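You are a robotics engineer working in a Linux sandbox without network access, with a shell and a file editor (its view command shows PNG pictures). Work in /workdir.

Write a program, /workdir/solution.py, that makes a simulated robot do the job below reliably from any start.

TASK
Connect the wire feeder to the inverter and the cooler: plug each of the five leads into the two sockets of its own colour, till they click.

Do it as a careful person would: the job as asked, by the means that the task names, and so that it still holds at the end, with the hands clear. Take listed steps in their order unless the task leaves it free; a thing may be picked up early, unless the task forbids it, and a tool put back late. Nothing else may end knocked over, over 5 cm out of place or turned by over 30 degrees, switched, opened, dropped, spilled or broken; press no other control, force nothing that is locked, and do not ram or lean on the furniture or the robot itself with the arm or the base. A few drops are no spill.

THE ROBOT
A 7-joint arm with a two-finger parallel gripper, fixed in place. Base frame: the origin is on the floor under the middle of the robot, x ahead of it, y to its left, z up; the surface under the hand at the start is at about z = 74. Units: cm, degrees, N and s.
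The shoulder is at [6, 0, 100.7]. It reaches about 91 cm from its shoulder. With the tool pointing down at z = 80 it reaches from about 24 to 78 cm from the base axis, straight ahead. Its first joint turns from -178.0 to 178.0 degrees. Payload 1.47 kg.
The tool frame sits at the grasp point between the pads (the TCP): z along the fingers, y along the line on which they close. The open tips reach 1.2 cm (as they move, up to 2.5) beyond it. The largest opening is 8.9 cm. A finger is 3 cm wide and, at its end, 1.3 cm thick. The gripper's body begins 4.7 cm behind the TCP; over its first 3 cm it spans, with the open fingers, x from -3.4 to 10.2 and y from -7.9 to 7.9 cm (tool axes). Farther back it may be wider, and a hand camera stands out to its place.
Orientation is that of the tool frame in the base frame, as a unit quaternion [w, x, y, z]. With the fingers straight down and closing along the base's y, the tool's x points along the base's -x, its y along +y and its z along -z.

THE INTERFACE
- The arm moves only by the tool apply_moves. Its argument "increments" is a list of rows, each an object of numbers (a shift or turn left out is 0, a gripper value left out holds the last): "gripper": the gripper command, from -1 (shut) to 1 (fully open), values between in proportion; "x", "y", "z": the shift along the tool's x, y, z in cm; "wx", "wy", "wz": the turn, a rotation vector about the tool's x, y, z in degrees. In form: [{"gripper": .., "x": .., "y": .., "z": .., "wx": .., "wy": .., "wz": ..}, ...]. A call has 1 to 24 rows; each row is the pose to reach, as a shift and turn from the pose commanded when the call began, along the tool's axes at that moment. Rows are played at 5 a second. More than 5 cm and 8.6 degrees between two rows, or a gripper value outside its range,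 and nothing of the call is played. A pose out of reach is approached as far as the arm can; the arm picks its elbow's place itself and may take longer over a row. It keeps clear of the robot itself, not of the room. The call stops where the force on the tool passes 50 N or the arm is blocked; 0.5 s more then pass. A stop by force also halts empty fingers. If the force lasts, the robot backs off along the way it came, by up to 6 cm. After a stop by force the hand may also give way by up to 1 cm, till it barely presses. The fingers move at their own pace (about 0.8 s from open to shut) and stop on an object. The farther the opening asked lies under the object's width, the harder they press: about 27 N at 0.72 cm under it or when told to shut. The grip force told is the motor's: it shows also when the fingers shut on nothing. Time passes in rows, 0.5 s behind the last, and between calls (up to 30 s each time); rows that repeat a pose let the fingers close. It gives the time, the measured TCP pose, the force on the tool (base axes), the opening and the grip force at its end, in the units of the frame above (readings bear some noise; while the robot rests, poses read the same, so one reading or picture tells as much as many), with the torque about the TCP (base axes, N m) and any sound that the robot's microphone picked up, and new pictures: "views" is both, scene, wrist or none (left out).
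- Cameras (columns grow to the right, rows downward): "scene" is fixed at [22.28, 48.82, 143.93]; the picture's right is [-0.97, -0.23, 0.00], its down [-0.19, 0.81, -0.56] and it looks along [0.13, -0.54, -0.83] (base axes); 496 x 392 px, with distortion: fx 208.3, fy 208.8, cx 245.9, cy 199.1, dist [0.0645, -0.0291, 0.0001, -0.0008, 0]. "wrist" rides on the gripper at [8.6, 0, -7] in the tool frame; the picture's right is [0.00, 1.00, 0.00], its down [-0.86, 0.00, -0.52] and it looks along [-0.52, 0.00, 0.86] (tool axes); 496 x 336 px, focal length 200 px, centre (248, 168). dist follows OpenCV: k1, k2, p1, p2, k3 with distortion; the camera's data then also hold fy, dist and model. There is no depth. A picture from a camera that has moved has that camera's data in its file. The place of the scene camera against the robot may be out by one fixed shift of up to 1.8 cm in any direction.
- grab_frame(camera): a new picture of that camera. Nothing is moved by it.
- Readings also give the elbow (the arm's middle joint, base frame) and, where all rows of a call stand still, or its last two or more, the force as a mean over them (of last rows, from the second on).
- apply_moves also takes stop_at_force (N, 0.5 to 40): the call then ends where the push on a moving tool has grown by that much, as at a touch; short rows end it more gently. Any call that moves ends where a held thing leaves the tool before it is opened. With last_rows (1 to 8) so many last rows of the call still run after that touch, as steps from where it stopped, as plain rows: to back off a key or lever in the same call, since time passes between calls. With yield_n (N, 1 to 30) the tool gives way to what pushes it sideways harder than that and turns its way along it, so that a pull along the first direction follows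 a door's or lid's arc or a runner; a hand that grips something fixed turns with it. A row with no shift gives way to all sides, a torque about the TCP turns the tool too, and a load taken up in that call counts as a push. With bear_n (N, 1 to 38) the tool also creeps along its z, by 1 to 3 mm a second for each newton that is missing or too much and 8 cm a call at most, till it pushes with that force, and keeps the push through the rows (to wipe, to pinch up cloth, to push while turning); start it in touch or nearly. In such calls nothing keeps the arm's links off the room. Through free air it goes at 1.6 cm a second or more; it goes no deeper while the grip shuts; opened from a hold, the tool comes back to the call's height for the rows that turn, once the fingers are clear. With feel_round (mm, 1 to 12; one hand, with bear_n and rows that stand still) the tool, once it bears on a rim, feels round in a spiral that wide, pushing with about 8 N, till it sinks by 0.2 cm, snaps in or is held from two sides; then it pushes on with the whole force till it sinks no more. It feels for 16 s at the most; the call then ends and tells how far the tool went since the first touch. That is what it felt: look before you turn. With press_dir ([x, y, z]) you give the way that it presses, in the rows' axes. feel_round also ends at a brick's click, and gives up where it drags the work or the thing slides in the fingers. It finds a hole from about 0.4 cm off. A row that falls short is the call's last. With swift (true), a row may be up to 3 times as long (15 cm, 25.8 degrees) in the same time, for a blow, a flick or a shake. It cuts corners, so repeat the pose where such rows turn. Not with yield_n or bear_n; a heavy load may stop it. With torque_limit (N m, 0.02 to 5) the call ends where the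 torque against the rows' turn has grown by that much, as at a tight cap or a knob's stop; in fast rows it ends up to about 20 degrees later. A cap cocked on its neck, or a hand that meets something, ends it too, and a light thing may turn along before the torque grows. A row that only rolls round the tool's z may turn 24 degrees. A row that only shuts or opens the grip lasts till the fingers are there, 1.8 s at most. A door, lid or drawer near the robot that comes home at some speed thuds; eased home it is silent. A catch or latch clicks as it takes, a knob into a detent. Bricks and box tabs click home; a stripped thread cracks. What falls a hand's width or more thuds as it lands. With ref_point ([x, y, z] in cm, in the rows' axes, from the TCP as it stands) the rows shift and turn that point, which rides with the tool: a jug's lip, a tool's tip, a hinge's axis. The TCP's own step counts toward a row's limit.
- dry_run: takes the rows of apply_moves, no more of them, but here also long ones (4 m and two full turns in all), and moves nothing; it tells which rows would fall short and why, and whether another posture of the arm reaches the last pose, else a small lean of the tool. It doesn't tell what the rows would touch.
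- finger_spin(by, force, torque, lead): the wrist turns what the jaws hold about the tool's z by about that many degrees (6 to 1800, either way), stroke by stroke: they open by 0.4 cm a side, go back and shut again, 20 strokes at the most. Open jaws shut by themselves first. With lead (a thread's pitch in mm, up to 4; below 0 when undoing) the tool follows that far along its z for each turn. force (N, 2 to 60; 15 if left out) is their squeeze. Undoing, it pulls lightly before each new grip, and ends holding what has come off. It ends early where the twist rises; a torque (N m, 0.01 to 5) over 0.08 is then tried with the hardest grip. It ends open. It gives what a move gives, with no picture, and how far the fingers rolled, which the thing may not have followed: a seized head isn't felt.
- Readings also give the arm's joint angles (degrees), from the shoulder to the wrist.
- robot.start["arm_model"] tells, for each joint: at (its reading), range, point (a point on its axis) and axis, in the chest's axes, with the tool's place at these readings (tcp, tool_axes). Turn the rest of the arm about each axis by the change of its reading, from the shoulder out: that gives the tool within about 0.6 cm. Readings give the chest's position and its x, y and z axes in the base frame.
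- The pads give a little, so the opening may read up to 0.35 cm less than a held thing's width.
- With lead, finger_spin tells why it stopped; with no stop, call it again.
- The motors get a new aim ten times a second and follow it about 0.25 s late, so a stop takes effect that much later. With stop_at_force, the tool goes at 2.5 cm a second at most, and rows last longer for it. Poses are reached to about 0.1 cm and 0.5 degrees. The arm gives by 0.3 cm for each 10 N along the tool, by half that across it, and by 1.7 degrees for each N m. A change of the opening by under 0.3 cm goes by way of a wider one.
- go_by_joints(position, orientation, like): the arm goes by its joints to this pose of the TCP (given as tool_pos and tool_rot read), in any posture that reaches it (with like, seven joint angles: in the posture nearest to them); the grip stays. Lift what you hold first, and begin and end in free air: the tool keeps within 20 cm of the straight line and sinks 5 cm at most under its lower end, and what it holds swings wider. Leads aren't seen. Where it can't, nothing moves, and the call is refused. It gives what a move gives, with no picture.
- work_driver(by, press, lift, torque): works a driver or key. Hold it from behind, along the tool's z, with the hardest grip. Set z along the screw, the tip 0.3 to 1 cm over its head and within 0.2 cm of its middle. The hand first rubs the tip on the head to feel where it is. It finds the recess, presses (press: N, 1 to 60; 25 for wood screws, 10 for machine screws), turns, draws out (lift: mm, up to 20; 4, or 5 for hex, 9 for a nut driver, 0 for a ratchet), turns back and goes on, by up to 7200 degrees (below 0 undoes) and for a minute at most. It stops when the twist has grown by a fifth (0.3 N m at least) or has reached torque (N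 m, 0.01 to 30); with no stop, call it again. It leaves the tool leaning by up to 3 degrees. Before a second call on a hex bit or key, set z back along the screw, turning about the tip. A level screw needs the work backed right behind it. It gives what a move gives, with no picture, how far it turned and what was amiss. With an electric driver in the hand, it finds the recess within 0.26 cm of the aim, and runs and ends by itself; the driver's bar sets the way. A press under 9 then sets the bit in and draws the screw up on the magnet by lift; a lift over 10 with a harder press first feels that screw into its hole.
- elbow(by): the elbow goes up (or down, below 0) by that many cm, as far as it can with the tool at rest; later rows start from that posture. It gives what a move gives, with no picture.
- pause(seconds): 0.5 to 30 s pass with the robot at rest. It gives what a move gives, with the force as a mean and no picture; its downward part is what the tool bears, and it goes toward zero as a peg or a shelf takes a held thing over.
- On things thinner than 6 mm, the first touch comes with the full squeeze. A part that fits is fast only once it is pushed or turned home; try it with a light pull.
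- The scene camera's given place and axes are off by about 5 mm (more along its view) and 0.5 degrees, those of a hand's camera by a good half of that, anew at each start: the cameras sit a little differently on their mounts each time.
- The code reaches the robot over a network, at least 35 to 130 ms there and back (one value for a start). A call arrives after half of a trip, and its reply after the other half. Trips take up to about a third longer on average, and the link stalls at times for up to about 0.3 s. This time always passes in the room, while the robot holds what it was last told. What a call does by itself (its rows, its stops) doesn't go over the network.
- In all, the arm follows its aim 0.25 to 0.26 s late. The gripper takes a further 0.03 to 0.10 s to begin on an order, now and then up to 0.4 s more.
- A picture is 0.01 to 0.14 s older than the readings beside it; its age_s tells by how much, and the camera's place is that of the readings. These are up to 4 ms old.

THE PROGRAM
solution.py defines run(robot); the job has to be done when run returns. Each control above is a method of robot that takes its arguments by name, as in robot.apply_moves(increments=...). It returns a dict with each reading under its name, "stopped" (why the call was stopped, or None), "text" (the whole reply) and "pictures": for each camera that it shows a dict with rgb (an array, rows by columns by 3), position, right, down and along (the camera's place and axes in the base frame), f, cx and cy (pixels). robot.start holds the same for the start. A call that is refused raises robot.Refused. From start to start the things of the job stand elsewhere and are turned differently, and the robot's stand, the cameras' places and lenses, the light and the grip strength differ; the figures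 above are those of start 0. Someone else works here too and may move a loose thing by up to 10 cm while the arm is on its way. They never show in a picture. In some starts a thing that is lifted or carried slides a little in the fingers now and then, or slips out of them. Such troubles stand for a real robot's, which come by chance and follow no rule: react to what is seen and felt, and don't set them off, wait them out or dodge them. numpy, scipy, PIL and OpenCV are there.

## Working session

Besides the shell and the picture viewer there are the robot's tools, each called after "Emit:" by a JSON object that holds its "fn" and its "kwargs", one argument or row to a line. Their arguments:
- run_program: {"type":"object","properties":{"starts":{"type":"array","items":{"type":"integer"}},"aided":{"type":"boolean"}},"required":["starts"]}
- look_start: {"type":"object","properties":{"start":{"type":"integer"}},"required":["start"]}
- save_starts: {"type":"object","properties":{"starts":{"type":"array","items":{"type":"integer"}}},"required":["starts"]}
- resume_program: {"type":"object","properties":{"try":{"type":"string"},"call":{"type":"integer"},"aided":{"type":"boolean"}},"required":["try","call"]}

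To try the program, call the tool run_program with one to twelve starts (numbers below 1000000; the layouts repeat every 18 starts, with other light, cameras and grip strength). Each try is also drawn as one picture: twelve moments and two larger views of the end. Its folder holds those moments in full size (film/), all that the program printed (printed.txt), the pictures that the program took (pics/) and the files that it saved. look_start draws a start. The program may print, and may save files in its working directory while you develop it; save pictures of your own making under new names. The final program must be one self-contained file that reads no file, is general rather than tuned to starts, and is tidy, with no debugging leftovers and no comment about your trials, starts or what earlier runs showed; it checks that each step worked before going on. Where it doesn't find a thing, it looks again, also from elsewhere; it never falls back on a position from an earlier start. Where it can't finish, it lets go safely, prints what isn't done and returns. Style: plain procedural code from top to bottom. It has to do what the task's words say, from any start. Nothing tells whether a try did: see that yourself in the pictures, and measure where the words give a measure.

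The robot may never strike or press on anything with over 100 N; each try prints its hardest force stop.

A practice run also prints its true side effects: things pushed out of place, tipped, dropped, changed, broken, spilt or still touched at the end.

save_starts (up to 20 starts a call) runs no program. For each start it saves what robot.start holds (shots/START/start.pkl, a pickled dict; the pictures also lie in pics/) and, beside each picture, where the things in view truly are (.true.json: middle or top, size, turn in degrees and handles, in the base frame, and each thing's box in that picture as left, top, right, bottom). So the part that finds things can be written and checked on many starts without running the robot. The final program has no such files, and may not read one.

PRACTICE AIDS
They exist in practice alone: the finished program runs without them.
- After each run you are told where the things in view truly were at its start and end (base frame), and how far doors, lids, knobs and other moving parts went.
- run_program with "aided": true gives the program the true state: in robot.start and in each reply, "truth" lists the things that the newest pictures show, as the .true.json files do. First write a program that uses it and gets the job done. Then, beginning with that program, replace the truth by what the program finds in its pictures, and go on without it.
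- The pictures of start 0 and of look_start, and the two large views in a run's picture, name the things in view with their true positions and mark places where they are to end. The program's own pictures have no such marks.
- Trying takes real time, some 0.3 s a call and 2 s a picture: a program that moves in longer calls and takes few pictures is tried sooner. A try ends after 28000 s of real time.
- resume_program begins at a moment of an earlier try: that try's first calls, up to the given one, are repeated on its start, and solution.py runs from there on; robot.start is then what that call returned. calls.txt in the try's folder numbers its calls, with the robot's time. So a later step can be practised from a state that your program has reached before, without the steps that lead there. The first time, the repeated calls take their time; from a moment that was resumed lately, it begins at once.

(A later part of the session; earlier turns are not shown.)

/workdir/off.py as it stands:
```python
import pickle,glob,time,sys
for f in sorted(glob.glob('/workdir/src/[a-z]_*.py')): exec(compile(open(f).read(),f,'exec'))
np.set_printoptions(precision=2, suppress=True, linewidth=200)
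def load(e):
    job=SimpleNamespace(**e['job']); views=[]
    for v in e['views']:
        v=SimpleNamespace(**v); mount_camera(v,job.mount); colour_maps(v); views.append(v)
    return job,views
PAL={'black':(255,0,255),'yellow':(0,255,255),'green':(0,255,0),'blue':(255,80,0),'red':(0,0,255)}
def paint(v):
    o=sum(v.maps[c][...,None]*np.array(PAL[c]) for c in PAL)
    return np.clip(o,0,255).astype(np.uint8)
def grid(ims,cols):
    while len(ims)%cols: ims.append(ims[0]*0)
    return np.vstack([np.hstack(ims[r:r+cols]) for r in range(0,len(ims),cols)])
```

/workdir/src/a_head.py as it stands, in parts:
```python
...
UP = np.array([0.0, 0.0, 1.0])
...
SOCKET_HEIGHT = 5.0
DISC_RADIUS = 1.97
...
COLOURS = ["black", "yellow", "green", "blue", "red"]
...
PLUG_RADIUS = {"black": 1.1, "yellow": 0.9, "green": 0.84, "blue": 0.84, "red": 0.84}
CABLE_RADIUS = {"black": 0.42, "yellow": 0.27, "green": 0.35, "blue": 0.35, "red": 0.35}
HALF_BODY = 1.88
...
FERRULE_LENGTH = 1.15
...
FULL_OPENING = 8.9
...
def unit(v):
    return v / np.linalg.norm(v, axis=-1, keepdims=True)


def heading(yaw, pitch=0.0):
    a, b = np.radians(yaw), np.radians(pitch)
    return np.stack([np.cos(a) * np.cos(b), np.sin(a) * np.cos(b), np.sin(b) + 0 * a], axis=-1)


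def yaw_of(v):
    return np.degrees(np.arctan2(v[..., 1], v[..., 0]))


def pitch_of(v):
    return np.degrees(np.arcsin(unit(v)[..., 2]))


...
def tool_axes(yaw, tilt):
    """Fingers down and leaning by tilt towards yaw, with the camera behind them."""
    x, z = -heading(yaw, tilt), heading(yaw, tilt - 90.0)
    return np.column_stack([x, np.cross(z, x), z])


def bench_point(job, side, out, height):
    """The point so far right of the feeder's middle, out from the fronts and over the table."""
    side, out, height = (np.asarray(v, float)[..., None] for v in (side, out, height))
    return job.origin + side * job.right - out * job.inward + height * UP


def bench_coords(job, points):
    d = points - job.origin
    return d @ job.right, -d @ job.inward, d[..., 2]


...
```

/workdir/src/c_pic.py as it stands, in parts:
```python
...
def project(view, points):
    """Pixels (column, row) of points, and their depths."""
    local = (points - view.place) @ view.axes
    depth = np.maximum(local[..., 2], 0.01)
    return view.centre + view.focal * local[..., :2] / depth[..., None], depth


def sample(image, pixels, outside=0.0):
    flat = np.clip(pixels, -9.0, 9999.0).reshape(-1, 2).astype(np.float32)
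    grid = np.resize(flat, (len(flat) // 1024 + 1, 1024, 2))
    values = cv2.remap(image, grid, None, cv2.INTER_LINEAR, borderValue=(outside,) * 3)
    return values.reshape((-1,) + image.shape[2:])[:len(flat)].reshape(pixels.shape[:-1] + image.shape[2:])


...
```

View /workdir/tmp/m.png

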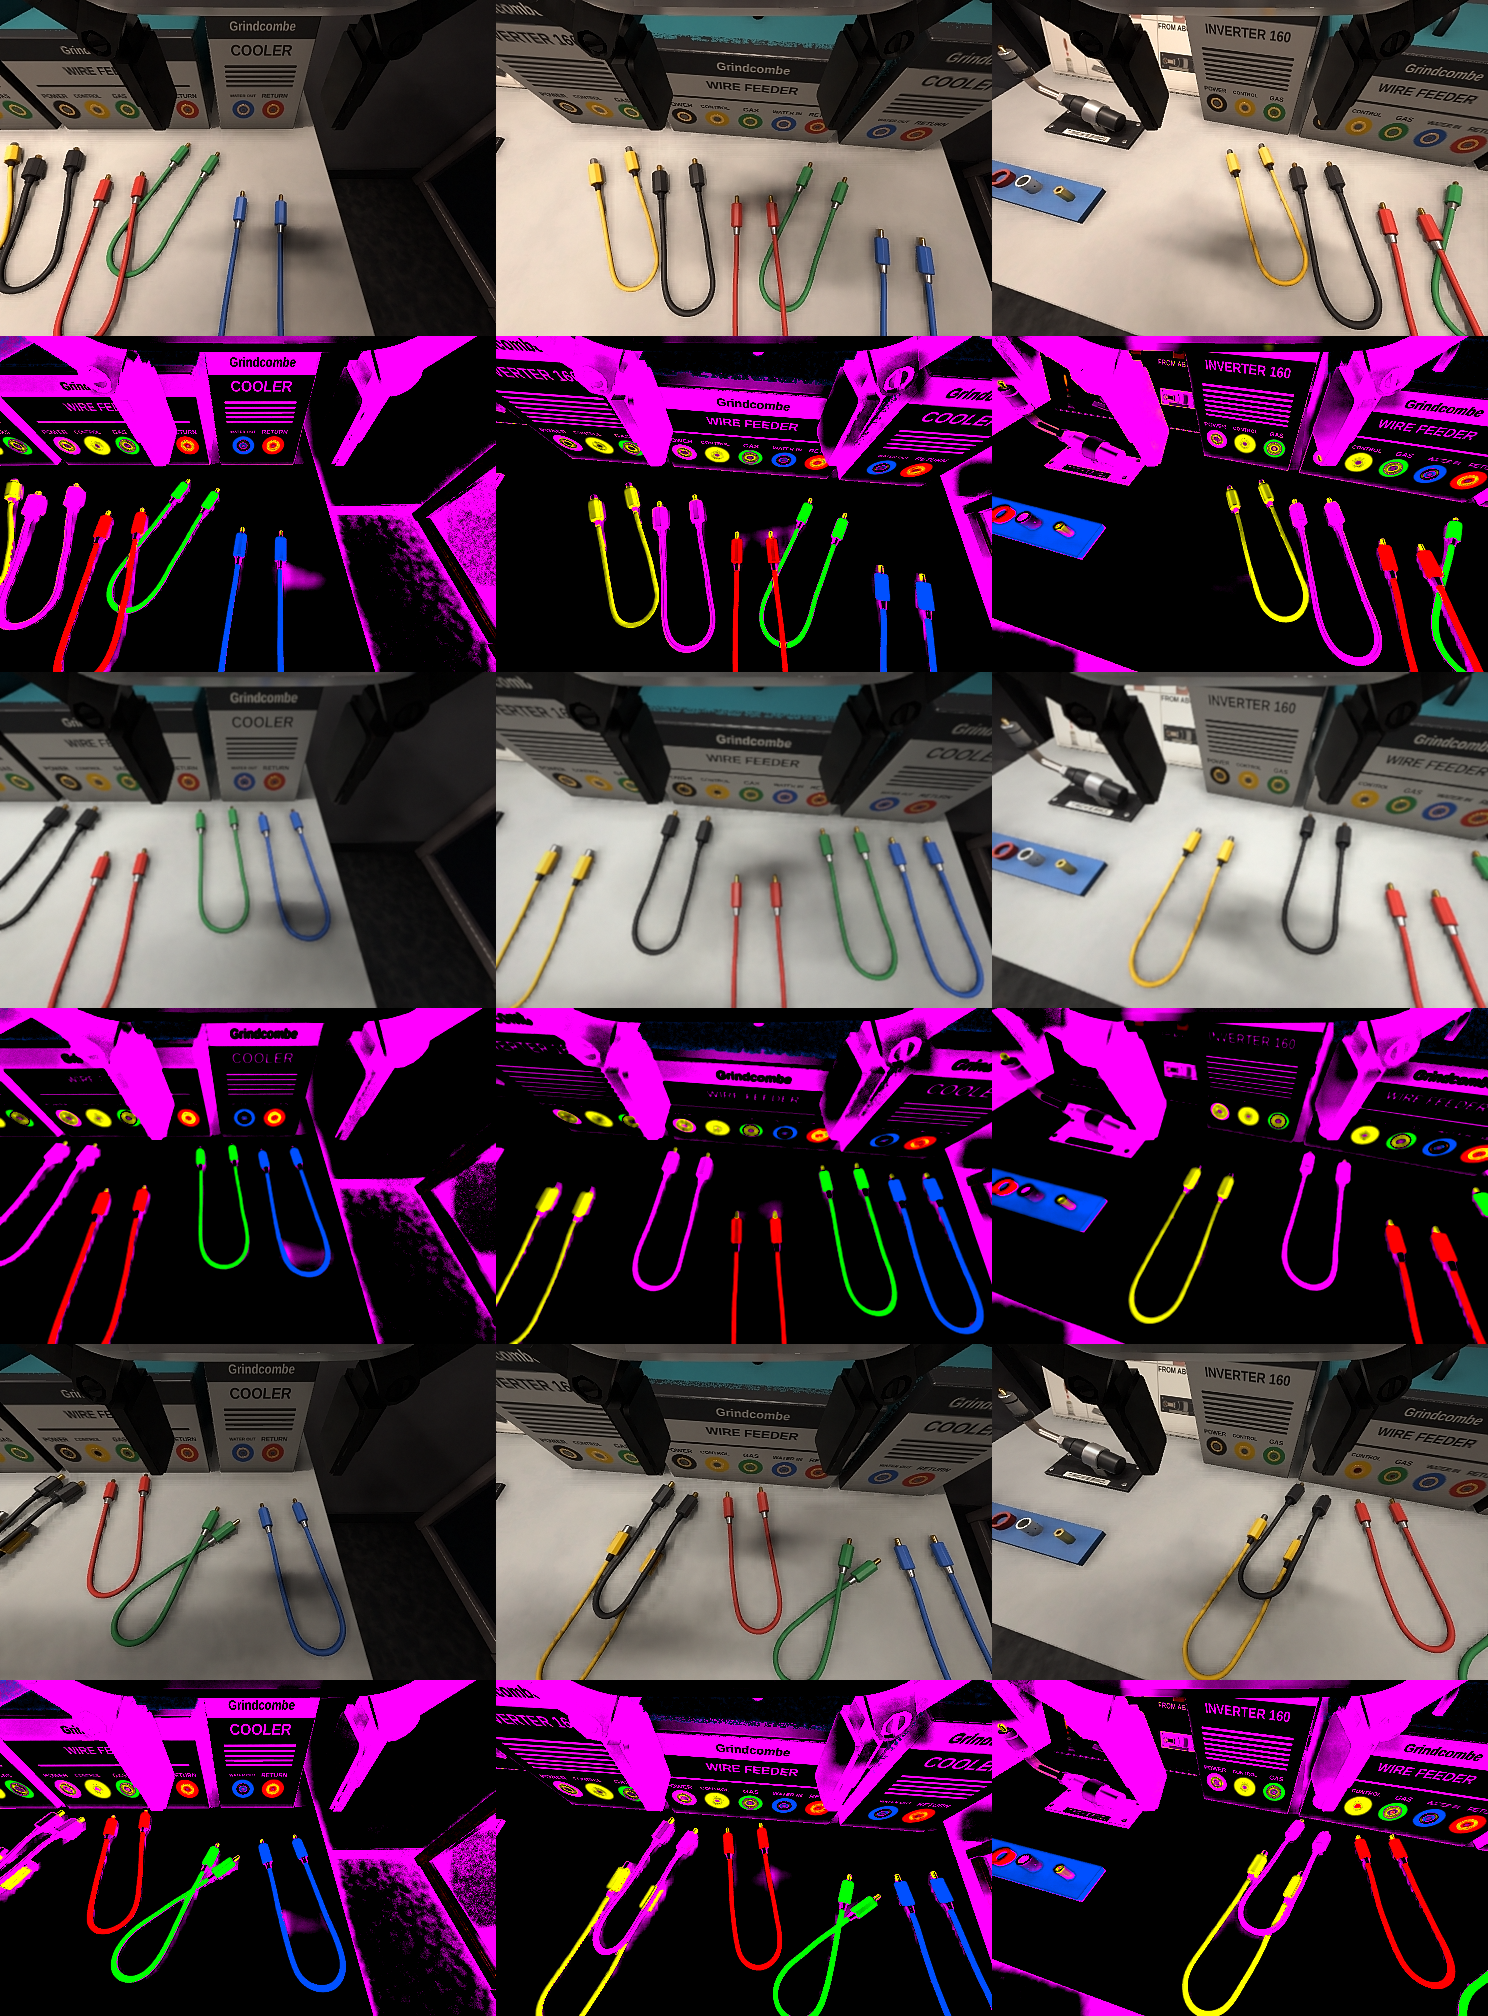

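```bash
cd /workdir; cat > src/e_leads.py <<'EOF'
# ---------------------------------------------------------------- finding the leads
# Each pixel is labelled as bare ground, as one of the COLOURS (1 to 5) or as telling nothing.

BARE, HIDDEN = 0, 6
VOXEL = 0.33


def label_of(colour):
    return COLOURS.index(colour) + 1


def finger_reach(opening):
    """How far the fingertips are beyond the tool point."""
    return 2.5 - 0.6 * (opening / FULL_OPENING) ** 2


def box_corners(xs, ys, zs):
    return np.array([[x, y, z] for x in xs for y in ys for z in zs], float)


def hand_mask(view):
    """The pixels that the hand covers."""
    mask = np.zeros(view.rgb.shape[:2], np.uint8)
    half, tip = view.opening / 2.0, finger_reach(view.opening)
    boxes = [box_corners((-3.4, 2.6), (-8, 8), (-4.7, -4.6))]
    for side in (-1, 1):
        boxes.append(box_corners((-1.7, 1.7), (side * (half - 0.1), side * (half + 1.2)), (-2, tip + 0.1)))
        boxes.append(box_corners((-1.9, 1.9), (side * (half - 0.3), side * (half + 3.2)), (-4.7, tip - 2.6)))
    for box in boxes:
        pixels, _ = project(view, view.tool_place + box @ view.tool_axes.T)
        cv2.fillConvexPoly(mask, cv2.convexHull(np.round(pixels).astype(np.int32)), 1)
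    return mask > 0


def label_view(job, view):
    """Label the pixels, leaving out the hand, the print on the fronts and the dark floor."""
    rows, columns = np.indices(view.rgb.shape[:2])
    rays = np.dstack([(np.dstack([columns, rows]) - view.centre) / view.focal, np.ones(rows.shape)])
    rays = rays @ view.axes.T
    side, out, height = bench_coords(job, view.place)
    to_table = height / np.maximum(-rays[..., 2], 1e-3)
    to_front = out / np.maximum(rays @ job.inward, 1e-3)
    side, out, height = bench_coords(job, view.place + rays * np.minimum(to_table, to_front)[..., None])
    maps = np.array([view.maps[colour] for colour in COLOURS])
    labels = np.where(maps.sum(axis=0) > 0.5, maps.argmax(axis=0) + 1, BARE).astype(np.uint8)
    off_table = (out < 0.25) | (out > job.table_depth - 0.4) | (side > job.table_end - 0.4)
    labels[off_table & (labels == label_of("black"))] = HIDDEN
    labels[(out > 0.25) & off_table & (labels == BARE)] = HIDDEN
    for place in bench_coords(job, job.sockets)[0]:
        labels[(out < 0.01) & (np.hypot(side - place, height - SOCKET_HEIGHT) < DISC_RADIUS + 0.25)] = HIDDEN
    labels[hand_mask(view)] = HIDDEN
    view.labels = np.pad(labels, 1, constant_values=HIDDEN)
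    view.solid = cv2.distanceTransform((view.labels != BARE).astype(np.uint8), cv2.DIST_L2, 3)


def pixel_index(view, points):
    """Where points fall in the padded label picture, as flat indices, and their depths."""
    pixels, depth = project(view, points)
    height, width = view.labels.shape
    column = np.clip(pixels[..., 0] + 1.5, 0, width - 1).astype(np.int32)
    row = np.clip(pixels[..., 1] + 1.5, 0, height - 1).astype(np.int32)
    return row * width + column, depth


def measure_table(job, views):
    """Find the table's front edge and its right end, where the bright top stops."""
    def edge(steps, points):
        bright = np.array([np.median(sample(view.image.max(axis=2), project(view, points)[0], 0.0), axis=1)
                           for view in views]).max(axis=0)
        return steps[np.flatnonzero(bright > 0.45).max(initial=0)]

    steps = np.arange(25.0, 55.0, 0.25)
    job.table_end = edge(steps, bench_point(job, steps[:, None], np.arange(4.0, 24.0), 0.0))
    job.table_depth = edge(steps, bench_point(job, np.arange(-25.0, 20.0), steps[:, None], 0.0))


def carve(job, views, sides, outs):
    """The small cubes over a part of the table that no picture sees through.

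    Gives their places, their colours' labels, and the radius of the ball that fits round each.
    """
    grid = np.meshgrid(np.arange(*sides, VOXEL), np.arange(max(outs[0], 0.4), outs[1], VOXEL),
                       np.arange(0.4, 8.0, VOXEL), indexing="ij")
    points = bench_point(job, *(axis.ravel() for axis in grid))
    votes, room = np.zeros((len(points), HIDDEN + 1), np.int8), np.full(len(points), 9.0)
    for view in views:
        grown = np.where(view.labels == BARE, cv2.dilate(view.labels, cv2.getStructuringElement(cv2.MORPH_CROSS, (3, 3))),
                         view.labels)
        index, depth = pixel_index(view, points)
        seen = grown.ravel()[index]
        kept = seen != BARE
        points, votes = points[kept], votes[kept]
        votes[np.arange(len(points)), seen[kept]] += 1
        room = np.minimum(room[kept], (view.solid.ravel()[index] * depth / view.focal)[kept])
    best = votes[:, 1:HIDDEN].max(axis=1)
    kept = (best >= 2) & (2 * best >= votes[:, 1:HIDDEN].sum(axis=1))
    return SimpleNamespace(points=points[kept], votes=votes[kept], room=room[kept],
                           labels=votes[kept, 1:HIDDEN].argmax(axis=1) + 1)


def evidence(colour, own, other, bare):
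    """A table of scores by label."""
    table = np.full(HIDDEN + 1, float(other))
    table[[BARE, HIDDEN, label_of(colour)]] = bare, 0.0, own
    return table


def plug_scores(views, colour, centres, directions):
    """How well plugs at these poses fit the pictures: about 1 for a plug that is seen whole."""
    radius = PLUG_RADIUS[colour]
    body = evidence(colour, 1.0, 0.0 if colour != "black" else -0.3, -2.0) / 24.0
    beside = evidence(colour, -1.0, 0.0, 0.0) / 20.0
    cable = evidence(colour, 1.0, 0.2, -1.0) / 20.0
    pin = evidence(colour, -1.0, 0.0, 0.0) / 20.0
    if colour != "yellow":
        pin[label_of("yellow")] = 1.0 / 20.0
    probes = [(t, w * radius, body) for t in (-1.55, -0.8, 0.0, 0.8, 1.55) for w in (-0.8, -0.3, 0.3, 0.8)]
    probes += [(t, w * (radius + 0.35), beside) for t in (-1.4, -0.5, 0.5, 1.4) for w in (-1, 1)]
    probes += [(t, w * 0.9 * radius, beside) for t in (-2.9, 2.8) for w in (-1, 1)]
    probes += [(t, 0.0, cable) for t in (-3.5, -4.1, -4.7)] + [(t, 0.0, pin) for t in (2.6, 2.9, 3.6)]
    along, across, tables = (np.array(column) for column in zip(*probes))
    total, weight = 0.0, 0.0
    for view in views:
        sideways = unit(np.cross(directions, view.place - centres))
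        points = (centres[:, None] + along[:, None] * directions[:, None] + across[:, None] * sideways[:, None])
        seen = view.labels.ravel()[pixel_index(view, points)[0]]
        total = total + tables[np.arange(len(probes)), seen].sum(axis=1)
        weight = weight + (seen[:, :20] != HIDDEN).mean(axis=1)
    return total / np.maximum(weight, 2.0)


def outline(view, colour, centre, direction):
    """Points on a plug's outline as this view sees it, and steps that lead outward from them."""
    radius = 1.03 * PLUG_RADIUS[colour]
    sideways = unit(np.cross(direction, view.place - centre))
    facing = np.cross(sideways, direction)
    offsets, tangents, outward = [], [], []
    for side in (-1, 1):
        for t, r in [(t, radius) for t in np.linspace(-1.5, 1.5, 7)] + [(-3.5, CABLE_RADIUS[colour])]:
            offsets.append(t * direction + side * r * sideways)
            tangents.append(direction)
            outward.append(side * sideways)
    for end in (-1, 1):
        open_face = end * direction @ (view.place - centre - end * HALF_BODY * direction) > 0
        bulge = -facing if open_face else facing
        whole = not open_face and (colour != "black" or end > 0)
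        for angle in np.radians((-50, -25, 0, 25, 50) if whole else (-50, 50)):
            offsets.append(end * HALF_BODY * direction + radius * (np.cos(angle) * bulge + np.sin(angle) * sideways))
            tangents.append(np.cos(angle) * sideways - np.sin(angle) * bulge)
            outward.append(end * direction)
    return np.array(offsets), np.array(tangents), np.array(outward)


def refine_plug(job, views, colour, centre, direction):
    """Fit a plug's pose to the edges of its body; gives the pose and the share of edges found."""
    steps = np.linspace(-1.0, 1.0, 25)
    for reach in (0.6, 0.45, 0.3, 0.3):
        across = unit(np.cross(UP, direction))
        lever = np.array([np.cross(direction, across), across])
        rows, gaps, tried = [], [], 0
        for view in views:
            offsets, tangents, outward = outline(view, colour, centre, direction)
            points = centre + offsets
            pixels, depth = project(view, points)
            along = project(view, points + 0.1 * tangents)[0] - pixels
            normals = unit(along[:, ::-1] * (1, -1))
            normals *= np.sign(((project(view, points + 0.1 * outward)[0] - pixels) * normals).sum(1))[:, None]
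            span = reach * view.focal / depth + 1.0
            profile = sample(view.maps[colour], pixels[:, None] + (span[:, None] * steps)[..., None] * normals[:, None])
            falls = (profile[:, :-1] >= 0.5) & (profile[:, 1:] < 0.5)
            at = np.where(falls, np.abs(steps[:-1] + 0.04), 9.0).argmin(axis=1)
            before, after = (profile[np.arange(len(at)), at + k] for k in (0, 1))
            gap = span * (steps[at] + (before - 0.5) / np.maximum(before - after, 1e-6) * (steps[1] - steps[0]))
            in_sight = view.labels.ravel()[pixel_index(view, points)[0]] != HIDDEN
            tried += in_sight.sum()
            found = falls.any(axis=1) & in_sight
            moves = np.stack([((project(view, points + 0.01 * e)[0] - pixels) * normals).sum(1) / 0.01
                              for e in np.eye(3)], axis=1)
            turns = (moves @ lever.T) * (offsets @ direction)[:, None]
            rows.append(np.column_stack([moves, turns, view.focal / depth])[found])
            gaps.append(gap[found])
        rows, gaps = np.vstack(rows), np.concatenate(gaps)
        change = np.zeros(6)
        for _ in range(5):
            weights = 1.0 / (1.0 + ((gaps - rows @ change) / (2.5 * reach)) ** 2)
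            change = np.linalg.solve((rows.T * weights) @ rows + np.diag([3, 3, 3, 30, 30, 300]),
                                     (rows.T * weights) @ gaps)
        centre, direction = centre + change[:3], unit(direction + change[3:5] @ lever)
    return centre, direction, (np.abs(gaps - rows @ change) < 1.0).sum() / max(tried, 1)


def trace_cable(job, views, colour, centre, direction):
    """Points along the cable, about 1 cm apart, from the plug's ferrule on."""
    table = evidence(colour, 1.0, 0.3, -1.0)
    floor = job.origin[2] + CABLE_RADIUS[colour]
    point, back = centre - (HALF_BODY + FERRULE_LENGTH) * direction, -direction
    yaws, pitches = (grid.ravel() for grid in np.meshgrid(np.arange(-27.0, 28.0, 3.0), np.arange(-12.0, 13.0, 3.0)))
    path = [point]
    for _ in range(13):
        ways = heading(yaw_of(back) + yaws, 0.8 * pitch_of(back) + pitches)
        ahead = point + ways[:, None] * np.array([0.7, 1.3, 1.9, 2.5])[:, None]
        ahead[..., 2] = np.maximum(ahead[..., 2], floor)
        score, weight = 0.0, 0.0
        for view in views:
            sideways = 0.7 * CABLE_RADIUS[colour] * unit(np.cross(ways, view.place - point))[:, None]
            seen = view.labels.ravel()[pixel_index(view, np.concatenate([ahead - sideways, ahead + sideways], 1))[0]]
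            score, weight = score + table[seen].mean(axis=1), weight + (seen != HIDDEN).mean(axis=1)
        score = score / np.maximum(weight, 1.5) - 0.003 * np.abs(yaws) - 0.006 * np.abs(pitches)
        if score.max() < 0.1:
            break
        step = point + ways[score.argmax()]
        step[2] = max(step[2], floor)
        point, back = step, unit(step - point)
        path.append(point)
    return np.array(path)


def finish_plug(job, views, colour, centre, direction):
    centre, direction, fit = refine_plug(job, views, colour, centre, direction)
    score = plug_scores(views, colour, centre[None], direction[None])[0]
    return SimpleNamespace(colour=colour, centre=centre, direction=direction, fit=fit, score=score,
                           cable=trace_cable(job, views, colour, centre, direction))


def find_plugs(job, views, hull, colour, count):
    """Up to so many loose plugs of a colour, the plainest first."""
    radius = PLUG_RADIUS[colour]
    side, out, height = bench_coords(job, hull.points)
    likely = ((hull.votes[:, label_of(colour)] >= 1) & (hull.room > 0.6 * radius) & (height > radius - 0.25)
              & (out > 1.0) & ~((height > 3.5) & (out < 4.5)) & (side > -52.0))
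    centres = hull.points[likely][np.argsort(-hull.votes[likely, label_of(colour)] - hull.room[likely])[:2500]]
    if not len(centres):
        return []
    yaws = np.arange(0.0, 360.0, 12.0)
    scores = np.array([plug_scores(views, colour, centres, np.tile(heading(yaw), (len(centres), 1))) for yaw in yaws])
    plugs = []
    while len(plugs) < count + 3 and scores.max() > 0.15:
        k, n = np.unravel_index(scores.argmax(), scores.shape)
        near = np.flatnonzero(np.linalg.norm(centres - centres[n], axis=1) < 0.8)
        tries = np.array([(m, yaws[k] + yaw, pitch) for m in near for yaw in (-6, 0, 6) for pitch in (-24, -12, 0, 12, 24)])
        starts, directions = centres[tries[:, 0].astype(int)], heading(tries[:, 1], tries[:, 2])
        best = (plug_scores(views, colour, starts, directions) - 0.002 * np.abs(tries[:, 2])).argmax()
        plug = finish_plug(job, views, colour, starts[best], directions[best])
        scores[:, near] = -1.0
        if plug.score > 0.2:
            plugs.append(plug)
            offsets = centres - plug.centre
            along = offsets @ plug.direction
            beside = np.linalg.norm(np.cross(offsets, plug.direction) * (1, 1, 1), axis=1)
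            scores[:, (np.abs(along) < 3.0) & (beside < 1.4 * radius)] = -1.0
    chosen = []
    for plug in sorted(plugs, key=lambda plug: -plug.score - 0.5 * plug.fit):
        if all(np.linalg.norm(plug.centre - other.centre) > 1.7 * radius for other in chosen):
            chosen.append(plug)
    return chosen[:count]


EOF
cat > t8.py <<'EOF'
from off import *
bad=0
for f in sorted(glob.glob('runs/00[78]_*/dump.pkl')):
    D=pickle.load(open(f,'rb'));e=D[-1]
    job,views=load(e)
    t0=time.time()
    measure_table(job,views)
    for v in views: label_view(job,v)
    hull=carve(job,views,(-52,job.table_end+1),(0,34));t1=time.time()
    T={(t['name'],tuple(t['centre'])):t for t in e['truth'] if 'plug' in t['name']}
    line=[];E=[]
    for c in COLOURS:
        P=find_plugs(job,views,hull,c,3)
        for k,p in enumerate(P):
            ts=[t for t in T.values() if t['name']==c+' plug']
            t=min(ts,key=lambda t:np.linalg.norm(t['centre']-p.centre))
            d=p.centre-t['centre'];dy=(yaw_of(p.direction)-t['yaw'])%180-90
            if k==2: line.append(f'  extra {c} {p.score:.2f} {p.fit:.2f}');continue
            err=np.r_[d@p.direction,d@np.cross(UP,p.direction),d[2],dy,abs(pitch_of(p.direction))-abs(t['tilt']-90)]
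            E.append(err)
            if np.abs(err[:3]).max()>.3 or np.abs(err[3:]).max()>4 or p.score<.7 or len(p.cable)<10: line.append(f'  {c} {err} s{p.score:.2f} f{p.fit:.2f} n{len(p.cable)}')
        if len(P)<2: line.append('  MISSING '+c)
    print(f[5:16],job.table_end,job.table_depth,len(hull.points),'%.1f %.1fs'%(t1-t0,time.time()-t1),np.median(E,0),np.median(np.abs(E),0))
    print('\n'.join(line))
EOF
python3 t8.py
```

```text
007_start11 35.75 32.0 9246 0.8 0.6s [-0.13  0.05 -0.04  0.11  0.38] [0.13 0.05 0.04 0.27 0.38]
  MISSING yellow
  green [-0.21  0.04 -0.05 -0.03  0.43] s0.48 f0.83 n14
  MISSING blue
007_start8/ 35.75 32.25 10976 0.6 0.5s [-0.2   0.04 -0.03 -0.18  0.76] [0.21 0.04 0.06 0.43 0.76]
  black [-0.33  0.03 -0.08  0.59  0.75] s1.05 f0.74 n14
  MISSING yellow
  green [-0.3   0.09  0.07 -0.08  0.78] s0.75 f0.83 n14
  MISSING green
  MISSING blue
008_start1/ 35.75 31.75 12276 0.6 0.6s [-0.07 -0.01 -0.    0.31  0.63] [0.15 0.01 0.01 0.49 0.63]
  black [-0.13 -0.16 -0.42 -1.77  4.13] s0.88 f0.75 n11
  MISSING blue
008_start14 35.75 32.0 10681 0.5 0.5s [-0.07 -0.   -0.05  0.15  0.46] [0.08 0.02 0.05 0.36 1.06]
  MISSING black
  MISSING green
  MISSING blue
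008_start16 35.75 31.5 11616 0.6 0.4s [-0.11 -0.04 -0.03 -0.1   0.88] [0.11 0.08 0.04 0.52 0.88]
  black [-0.11 -0.09 -0.16 -6.9  20.61] s0.63 f0.56 n10
  black [-0.59  0.66  1.9   9.12 24.62] s0.48 f0.35 n8
  MISSING yellow
  MISSING green
  MISSING blue
008_start17 35.75 32.0 11550 0.6 0.9s [-0.11 -0.    0.04  0.5   3.08] [0.11 0.03 0.05 0.53 3.08]
  black [-0.11 -0.08 -0.63  0.54 13.03] s0.83 f0.66 n14
  black [-0.45  1.21  4.1  29.99 21.17] s0.22 f0.33 n1
  yellow [-0.01 -0.14  0.21 -9.98 11.57] s0.98 f0.96 n14
  yellow [-0.08  0.02  0.06  3.71  5.58] s0.98 f0.91 n14
  MISSING blue
008_start2/ 35.75 32.25 11435 0.5 0.9s [-0.09  0.03 -0.06  0.23  0.57] [0.09 0.03 0.06 0.25 0.57]

008_start22 35.75 32.25 11146 0.7 0.3s [ 0.02 -0.05 -0.13  0.69  2.49] [0.05 0.05 0.13 0.69 2.49]
  black [-0.06 -0.03 -0.24  1.09  4.74] s0.93 f0.70 n14
  black [ 0.05 -0.07 -0.26  5.12  8.83] s0.87 f0.75 n14
  MISSING yellow
  MISSING green
  MISSING blue
008_start3/ 35.75 31.75 9087 0.5 0.7s [-0.11 -0.03 -0.09  0.08  2.21] [0.14 0.04 0.09 0.87 2.21]
  black [-0.16 -0.03 -0.33  0.01  1.16] s0.94 f0.77 n14
  black [ 0.01 -0.08 -0.34  0.72  4.83] s0.92 f0.68 n14
  green [-0.13 -0.07 -0.1  -1.88  9.7 ] s0.97 f0.84 n14
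  MISSING green
  blue [ 0.14 -0.08 -0.09 -1.39  4.74] s0.78 f0.70 n14
  MISSING blue
008_start5/ 35.75 31.75 9720 0.6 0.4s [-0.12 -0.12 -0.06  0.07  0.53] [0.12 0.12 0.06 0.32 0.53]
  black [ 0.   -0.05 -0.34  1.21  5.76] s0.95 f0.71 n14
  MISSING black
  MISSING yellow
  MISSING blue
008_start7/ 35.75 32.25 11747 0.5 0.4s [-0.17 -0.06  0.    0.33  0.03] [0.17 0.06 0.05 0.33 0.81]
  black [-0.38 -0.11  0.01  2.04  2.38] s0.90 f0.71 n14
  MISSING yellow
  MISSING green
  MISSING blue
008_start9/ 35.75 32.25 11927 0.6 0.4s [-0.09 -0.   -0.02  0.76  1.46] [0.09 0.03 0.03 1.38 1.46]
  black [-0.12  0.02 -0.11 -2.61  4.08] s0.76 f0.57 n14
  black [-0.2  -0.02 -0.03  1.81  3.71] s0.69 f0.66 n14
  yellow [-0.02  0.08 -0.11  1.45  1.38] s0.68 f0.62 n14
  MISSING green
  MISSING blue
```

```bash
cd /workdir && ls && wc -l src/*.py && cat src/a_head.py src/b_arm.py src/c_pic.py
```

```text
base.py
ex1.py
ex2.py
ex3.py
ex4.py
ex5.py
exh.py
mont.py
off.py
pics
runs
shots
solution.py
src
start0
t1.py
t2.py
t3.py
t4.py
t5.py
t6.py
t7.py
t8.py
tmp
   96 src/a_head.py
  135 src/b_arm.py
   60 src/c_pic.py
  127 src/d_sockets.py
   19 src/dev.py
  257 src/e_leads.py
  694 total
"""Connect the wire feeder to the inverter and the cooler with the five coloured leads.

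Units are cm, degrees and N. Points are in the base frame unless said otherwise.
"""
from types import SimpleNamespace

import cv2
import numpy as np
from scipy import ndimage
from scipy.optimize import least_squares
from scipy.spatial.transform import Rotation

UP = np.array([0.0, 0.0, 1.0])

# The sockets from left to right, with their rough places along the machines' fronts.
SOCKETS = [("black", -31.0), ("yellow", -25.5), ("green", -20.0),
           ("black", -11.0), ("yellow", -5.5), ("green", 0.0), ("blue", 5.5), ("red", 11.0),
           ("blue", 21.2), ("red", 26.7)]
MACHINES = [(0, 1, 2), (3, 4, 5, 6, 7), (8, 9)]
SOCKET_HEIGHT = 5.0
DISC_RADIUS = 1.97
ROUGH_TABLE_Z = 74.0

# The leads, in the order in which they get least in each other's way.
COLOURS = ["black", "yellow", "green", "blue", "red"]
HUE = {"yellow": 44, "green": 138, "blue": 221, "red": 2}
EDGE_SATURATION = {"yellow": 0.44, "green": 0.27, "blue": 0.35, "red": 0.37}
PLUG_RADIUS = {"black": 1.1, "yellow": 0.9, "green": 0.84, "blue": 0.84, "red": 0.84}
CABLE_RADIUS = {"black": 0.42, "yellow": 0.27, "green": 0.35, "blue": 0.35, "red": 0.35}
HALF_BODY = 1.88
PIN_LENGTH = 1.2
FERRULE_LENGTH = 1.15

# The hand.
FULL_OPENING = 8.9
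TILT = 21.0


class Trouble(Exception):
    """A step didn't work; the text says why."""


# ---------------------------------------------------------------- geometry

def unit(v):
    return v / np.linalg.norm(v, axis=-1, keepdims=True)


def heading(yaw, pitch=0.0):
    a, b = np.radians(yaw), np.radians(pitch)
    return np.stack([np.cos(a) * np.cos(b), np.sin(a) * np.cos(b), np.sin(b) + 0 * a], axis=-1)


def yaw_of(v):
    return np.degrees(np.arctan2(v[..., 1], v[..., 0]))


def pitch_of(v):
    return np.degrees(np.arcsin(unit(v)[..., 2]))


def wrap(angle):
    return (angle + 180.0) % 360.0 - 180.0


def turn(rotation_vector):
    return cv2.Rodrigues(np.radians(np.asarray(rotation_vector, float)))[0]


def turn_between(axes_from, axes_to):
    """The rotation vector from one frame to another, in the first one's axes."""
    return np.degrees(Rotation.from_matrix(axes_from.T @ axes_to).as_rotvec())


def tool_axes(yaw, tilt):
    """Fingers down and leaning by tilt towards yaw, with the camera behind them."""
    x, z = -heading(yaw, tilt), heading(yaw, tilt - 90.0)
    return np.column_stack([x, np.cross(z, x), z])


def bench_point(job, side, out, height):
    """The point so far right of the feeder's middle, out from the fronts and over the table."""
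    side, out, height = (np.asarray(v, float)[..., None] for v in (side, out, height))
    return job.origin + side * job.right - out * job.inward + height * UP


def bench_coords(job, points):
    d = points - job.origin
    return d @ job.right, -d @ job.inward, d[..., 2]


def set_bench(job, origin, yaw):
    job.origin, job.yaw = np.asarray(origin, float), float(yaw)
    job.inward, job.right = heading(yaw), heading(yaw - 90.0)


# ---------------------------------------------------------------- the arm
# With the camera on the robot's side of the hand, the last joint is near one end of its range
# or the other. "Wind" (+1 or -1) is the end in use; changing it takes almost a full turn.

def forward(job, joints):
    """The tool's place and axes, and each joint's axis and place, at these joint angles."""
    model = job.arm
    axes, shift = np.eye(3), np.zeros(3)
    spins, pivots = [], []
    for axis, point, rest, angle in zip(model["axis"], model["point"], model["at"], joints):
        spins.append(axes @ axis)
        pivots.append(axes @ point + shift)
        step = turn(np.multiply(axis, angle - rest))
        shift = shift + axes @ (point - step @ point)
        axes = axes @ step
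    return (axes @ model["tcp"] + shift + job.chest, axes @ np.transpose(model["tool_axes"]),
            np.array(spins), np.array(pivots) + job.chest)


def azimuth(job, place):
    return yaw_of(place - job.shoulder)


def posture(job, place, axes, wind):
    """Joint angles for a pose, elbow high and far from the limits, and the strain in them."""
    low, high = np.array(job.arm["range"]).T
    toward = azimuth(job, place)
    twist = wrap(yaw_of(axes[:, 1]) - 90.0 - toward)
    swing = wind * np.clip(25.0 - wind * twist, 0.0, 50.0)
    joints = np.array([toward + swing, 25.0, -swing, 120.0, wind * 20.0 + swing, 35.0,
                       wind * min(180.0 - wind * twist, 150.0)])
    for k in range(60):
        at, at_axes, spins, pivots = forward(job, joints)
        error = np.r_[(place - at) / 30.0, cv2.Rodrigues(axes @ at_axes.T)[0].ravel()]
        jacobian = np.vstack([np.cross(spins, at - pivots).T / 30.0, spins.T])
        inverse = jacobian.T @ np.linalg.inv(jacobian @ jacobian.T + 1e-3 * np.eye(6))
        wish = 0.5 * (np.clip((low + 30 - joints) / 30, 0, None) ** 2
                      - np.clip((joints - high + 30) / 30, 0, None) ** 2)
        wish[:3] += np.cross(spins[:3], pivots[3] - pivots[:3])[:, 2] / 300.0
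        step = inverse @ error + (k < 50) * (wish - inverse @ jacobian @ wish)
        step *= 0.2 / max(np.abs(step).max(), 0.2)
        joints = np.clip(joints + np.degrees(step), low + 4, high - 4)
    if np.abs(error).max() > 0.004:
        return joints, np.inf
    return joints, max(0.0, 25.0 - min((joints - low).min(), (high - joints).min()))


def take_reading(job, reply):
    w, x, y, z = reply["tool_rot"]
    job.reply = reply
    job.place = np.array(reply["tool_pos"], float)
    job.axes = Rotation.from_quat([x, y, z, w]).as_matrix()
    job.wind = 1 if reply["joint angles"][6] > 0 else -1
    job.heard += str(reply.get("heard") or "").replace(",", " ").split()


def grip_command(opening):
    return float(np.clip(2.0 * opening / FULL_OPENING - 1.0, -1.0, 1.0))


def rows_along(job, poses, step=4.5, degrees=8.0):
    """Rows that lead in straight lines from the present pose through these poses."""
    rows, place, axes = [], job.place, job.axes
    for next_place, next_axes in poses:
        swing = turn_between(axes, next_axes)
        count = int(max(np.linalg.norm(next_place - place) / step,
                        np.linalg.norm(swing) / degrees)) + 1
        for part in np.arange(1, count + 1) / count:
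            shift = job.axes.T @ (place + part * (next_place - place) - job.place)
            spin = turn_between(job.axes, axes @ turn(part * swing))
            rows.append(dict(zip(("x", "y", "z", "wx", "wy", "wz"), map(float, np.r_[shift, spin]))))
        place, axes = next_place, next_axes
    return rows


def play(job, rows, **options):
    """Play rows; True if they ran to their end."""
    take_reading(job, job.robot.apply_moves(increments=rows, **options))
    return not job.reply["stopped"] and "out of reach" not in job.reply["text"]


def move(job, place, axes, step=4.5, opening=None, **options):
    """Move the tool in a straight line; True if it got there."""
    while True:
        rows = rows_along(job, [(place, axes)], step)
        if opening is not None:
            rows[0]["gripper"] = grip_command(opening)
        if len(rows) <= 24:
            return play(job, rows, **options)
        if not play(job, rows[:24], **options):
            return False


def within_reach(job, poses):
    rows = rows_along(job, poses, step=100.0, degrees=45.0)
    return "fall short" not in job.robot.dry_run(increments=rows)["text"]


def set_fingers(job, opening):
    play(job, [{"gripper": grip_command(opening)}])


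def go_by_joints(job, place, axes, wind):
    x, y, z, w = Rotation.from_matrix(axes).as_quat()
    joints, _ = posture(job, place, axes, wind)
    try:
        take_reading(job, job.robot.go_by_joints(
            position=place.tolist(), orientation=[float(v) for v in (w, x, y, z)],
            like=joints.tolist()))
    except job.robot.Refused as refusal:
        raise Trouble(f"the arm can't change its posture: {refusal}")


def home_pose(job, toward, wind):
    """A pose near the robot and higher than the machines."""
    place = job.shoulder + 32.0 * heading(toward)
    place[2] = job.origin[2] + 36.0
    return place, tool_axes(toward + 20.0 * wind, 5.0)


def rewind(job, toward, wind):
    """Sort out the arm's posture, high over the bench, for work in this direction."""
    place, axes = home_pose(job, azimuth(job, job.place), job.wind)
    if not move(job, place, axes) and job.place[2] < job.origin[2] + 20.0:
        move(job, job.place + UP * (job.origin[2] + 24.0 - job.place[2]), job.axes)
    go_by_joints(job, *home_pose(job, toward, wind), wind)


def travel(job, place, axes, wind, **options):
    """Take the empty hand through free air to a pose, changing posture first if need be."""
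    if wind != job.wind or not within_reach(job, [(place, axes)]):
        rewind(job, azimuth(job, place), wind)
    return move(job, place, axes, **options)


# ---------------------------------------------------------------- pictures

def colour_maps(view):
    """For each lead's colour a map that is 1 on it, 0.5 at its edge and 0 off it."""
    image = view.rgb.astype(np.float32)
    top = image.max(axis=2)
    grey = (image.min(axis=2) > 0.67 * top) & (top < 245)
    grey &= top >= np.percentile(top[grey], 65)
    view.image = image / np.median(image[grey], axis=0)
    hue, saturation, value = cv2.split(cv2.cvtColor(view.image, cv2.COLOR_RGB2HSV))
    view.maps = {}
    for colour, middle in HUE.items():
        near = np.clip((30.0 - np.abs(wrap(hue - middle))) / 10.0, 0, 1)
        strong = np.clip(0.5 + 0.9 * (saturation / EDGE_SATURATION[colour] - 1.0), 0, 1)
        view.maps[colour] = near * strong * np.clip((value - 0.1) / 0.08, 0, 1)
    ground = cv2.blur(cv2.morphologyEx(cv2.blur(view.image.min(axis=2), (3, 3)), cv2.MORPH_CLOSE,
                                       np.ones((45, 45), np.uint8)), (15, 15))
    dark = np.clip(0.5 + (0.52 - value / np.maximum(ground, 0.05)) / 0.36, 0, 1)
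    view.maps["black"] = dark * (1.0 - np.maximum.reduce(list(view.maps.values())))


def mount_camera(view, mount):
    """Correct the camera's given pose by the error of its mounting (shift, turn)."""
    view.place = view.given_place + view.given_axes @ mount[:3]
    view.axes = view.given_axes @ turn(mount[3:])


def project(view, points):
    """Pixels (column, row) of points, and their depths."""
    local = (points - view.place) @ view.axes
    depth = np.maximum(local[..., 2], 0.01)
    return view.centre + view.focal * local[..., :2] / depth[..., None], depth


def sample(image, pixels, outside=0.0):
    flat = np.clip(pixels, -9.0, 9999.0).reshape(-1, 2).astype(np.float32)
    grid = np.resize(flat, (len(flat) // 1024 + 1, 1024, 2))
    values = cv2.remap(image, grid, None, cv2.INTER_LINEAR, borderValue=(outside,) * 3)
    return values.reshape((-1,) + image.shape[2:])[:len(flat)].reshape(pixels.shape[:-1] + image.shape[2:])


def make_view(job, reply):
    shot = reply["pictures"]["wrist"]
    view = SimpleNamespace(
        rgb=shot["rgb"], focal=shot["f"], centre=np.array([shot["cx"], shot["cy"]]),
        given_place=np.array(shot["position"], float),
        given_axes=np.column_stack([shot["right"], shot["down"], shot["along"]]),
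        tool_place=job.place, tool_axes=job.axes, opening=reply["grip_width"])
    mount_camera(view, job.mount)
    colour_maps(view)
    return view


def look_from(job, place, axes, wind):
    """A picture from this pose of the tool, with the fingers wide open."""
    travel(job, place, axes, wind, opening=FULL_OPENING)
    play(job, [{}], views="wrist")
    return make_view(job, job.reply)
```

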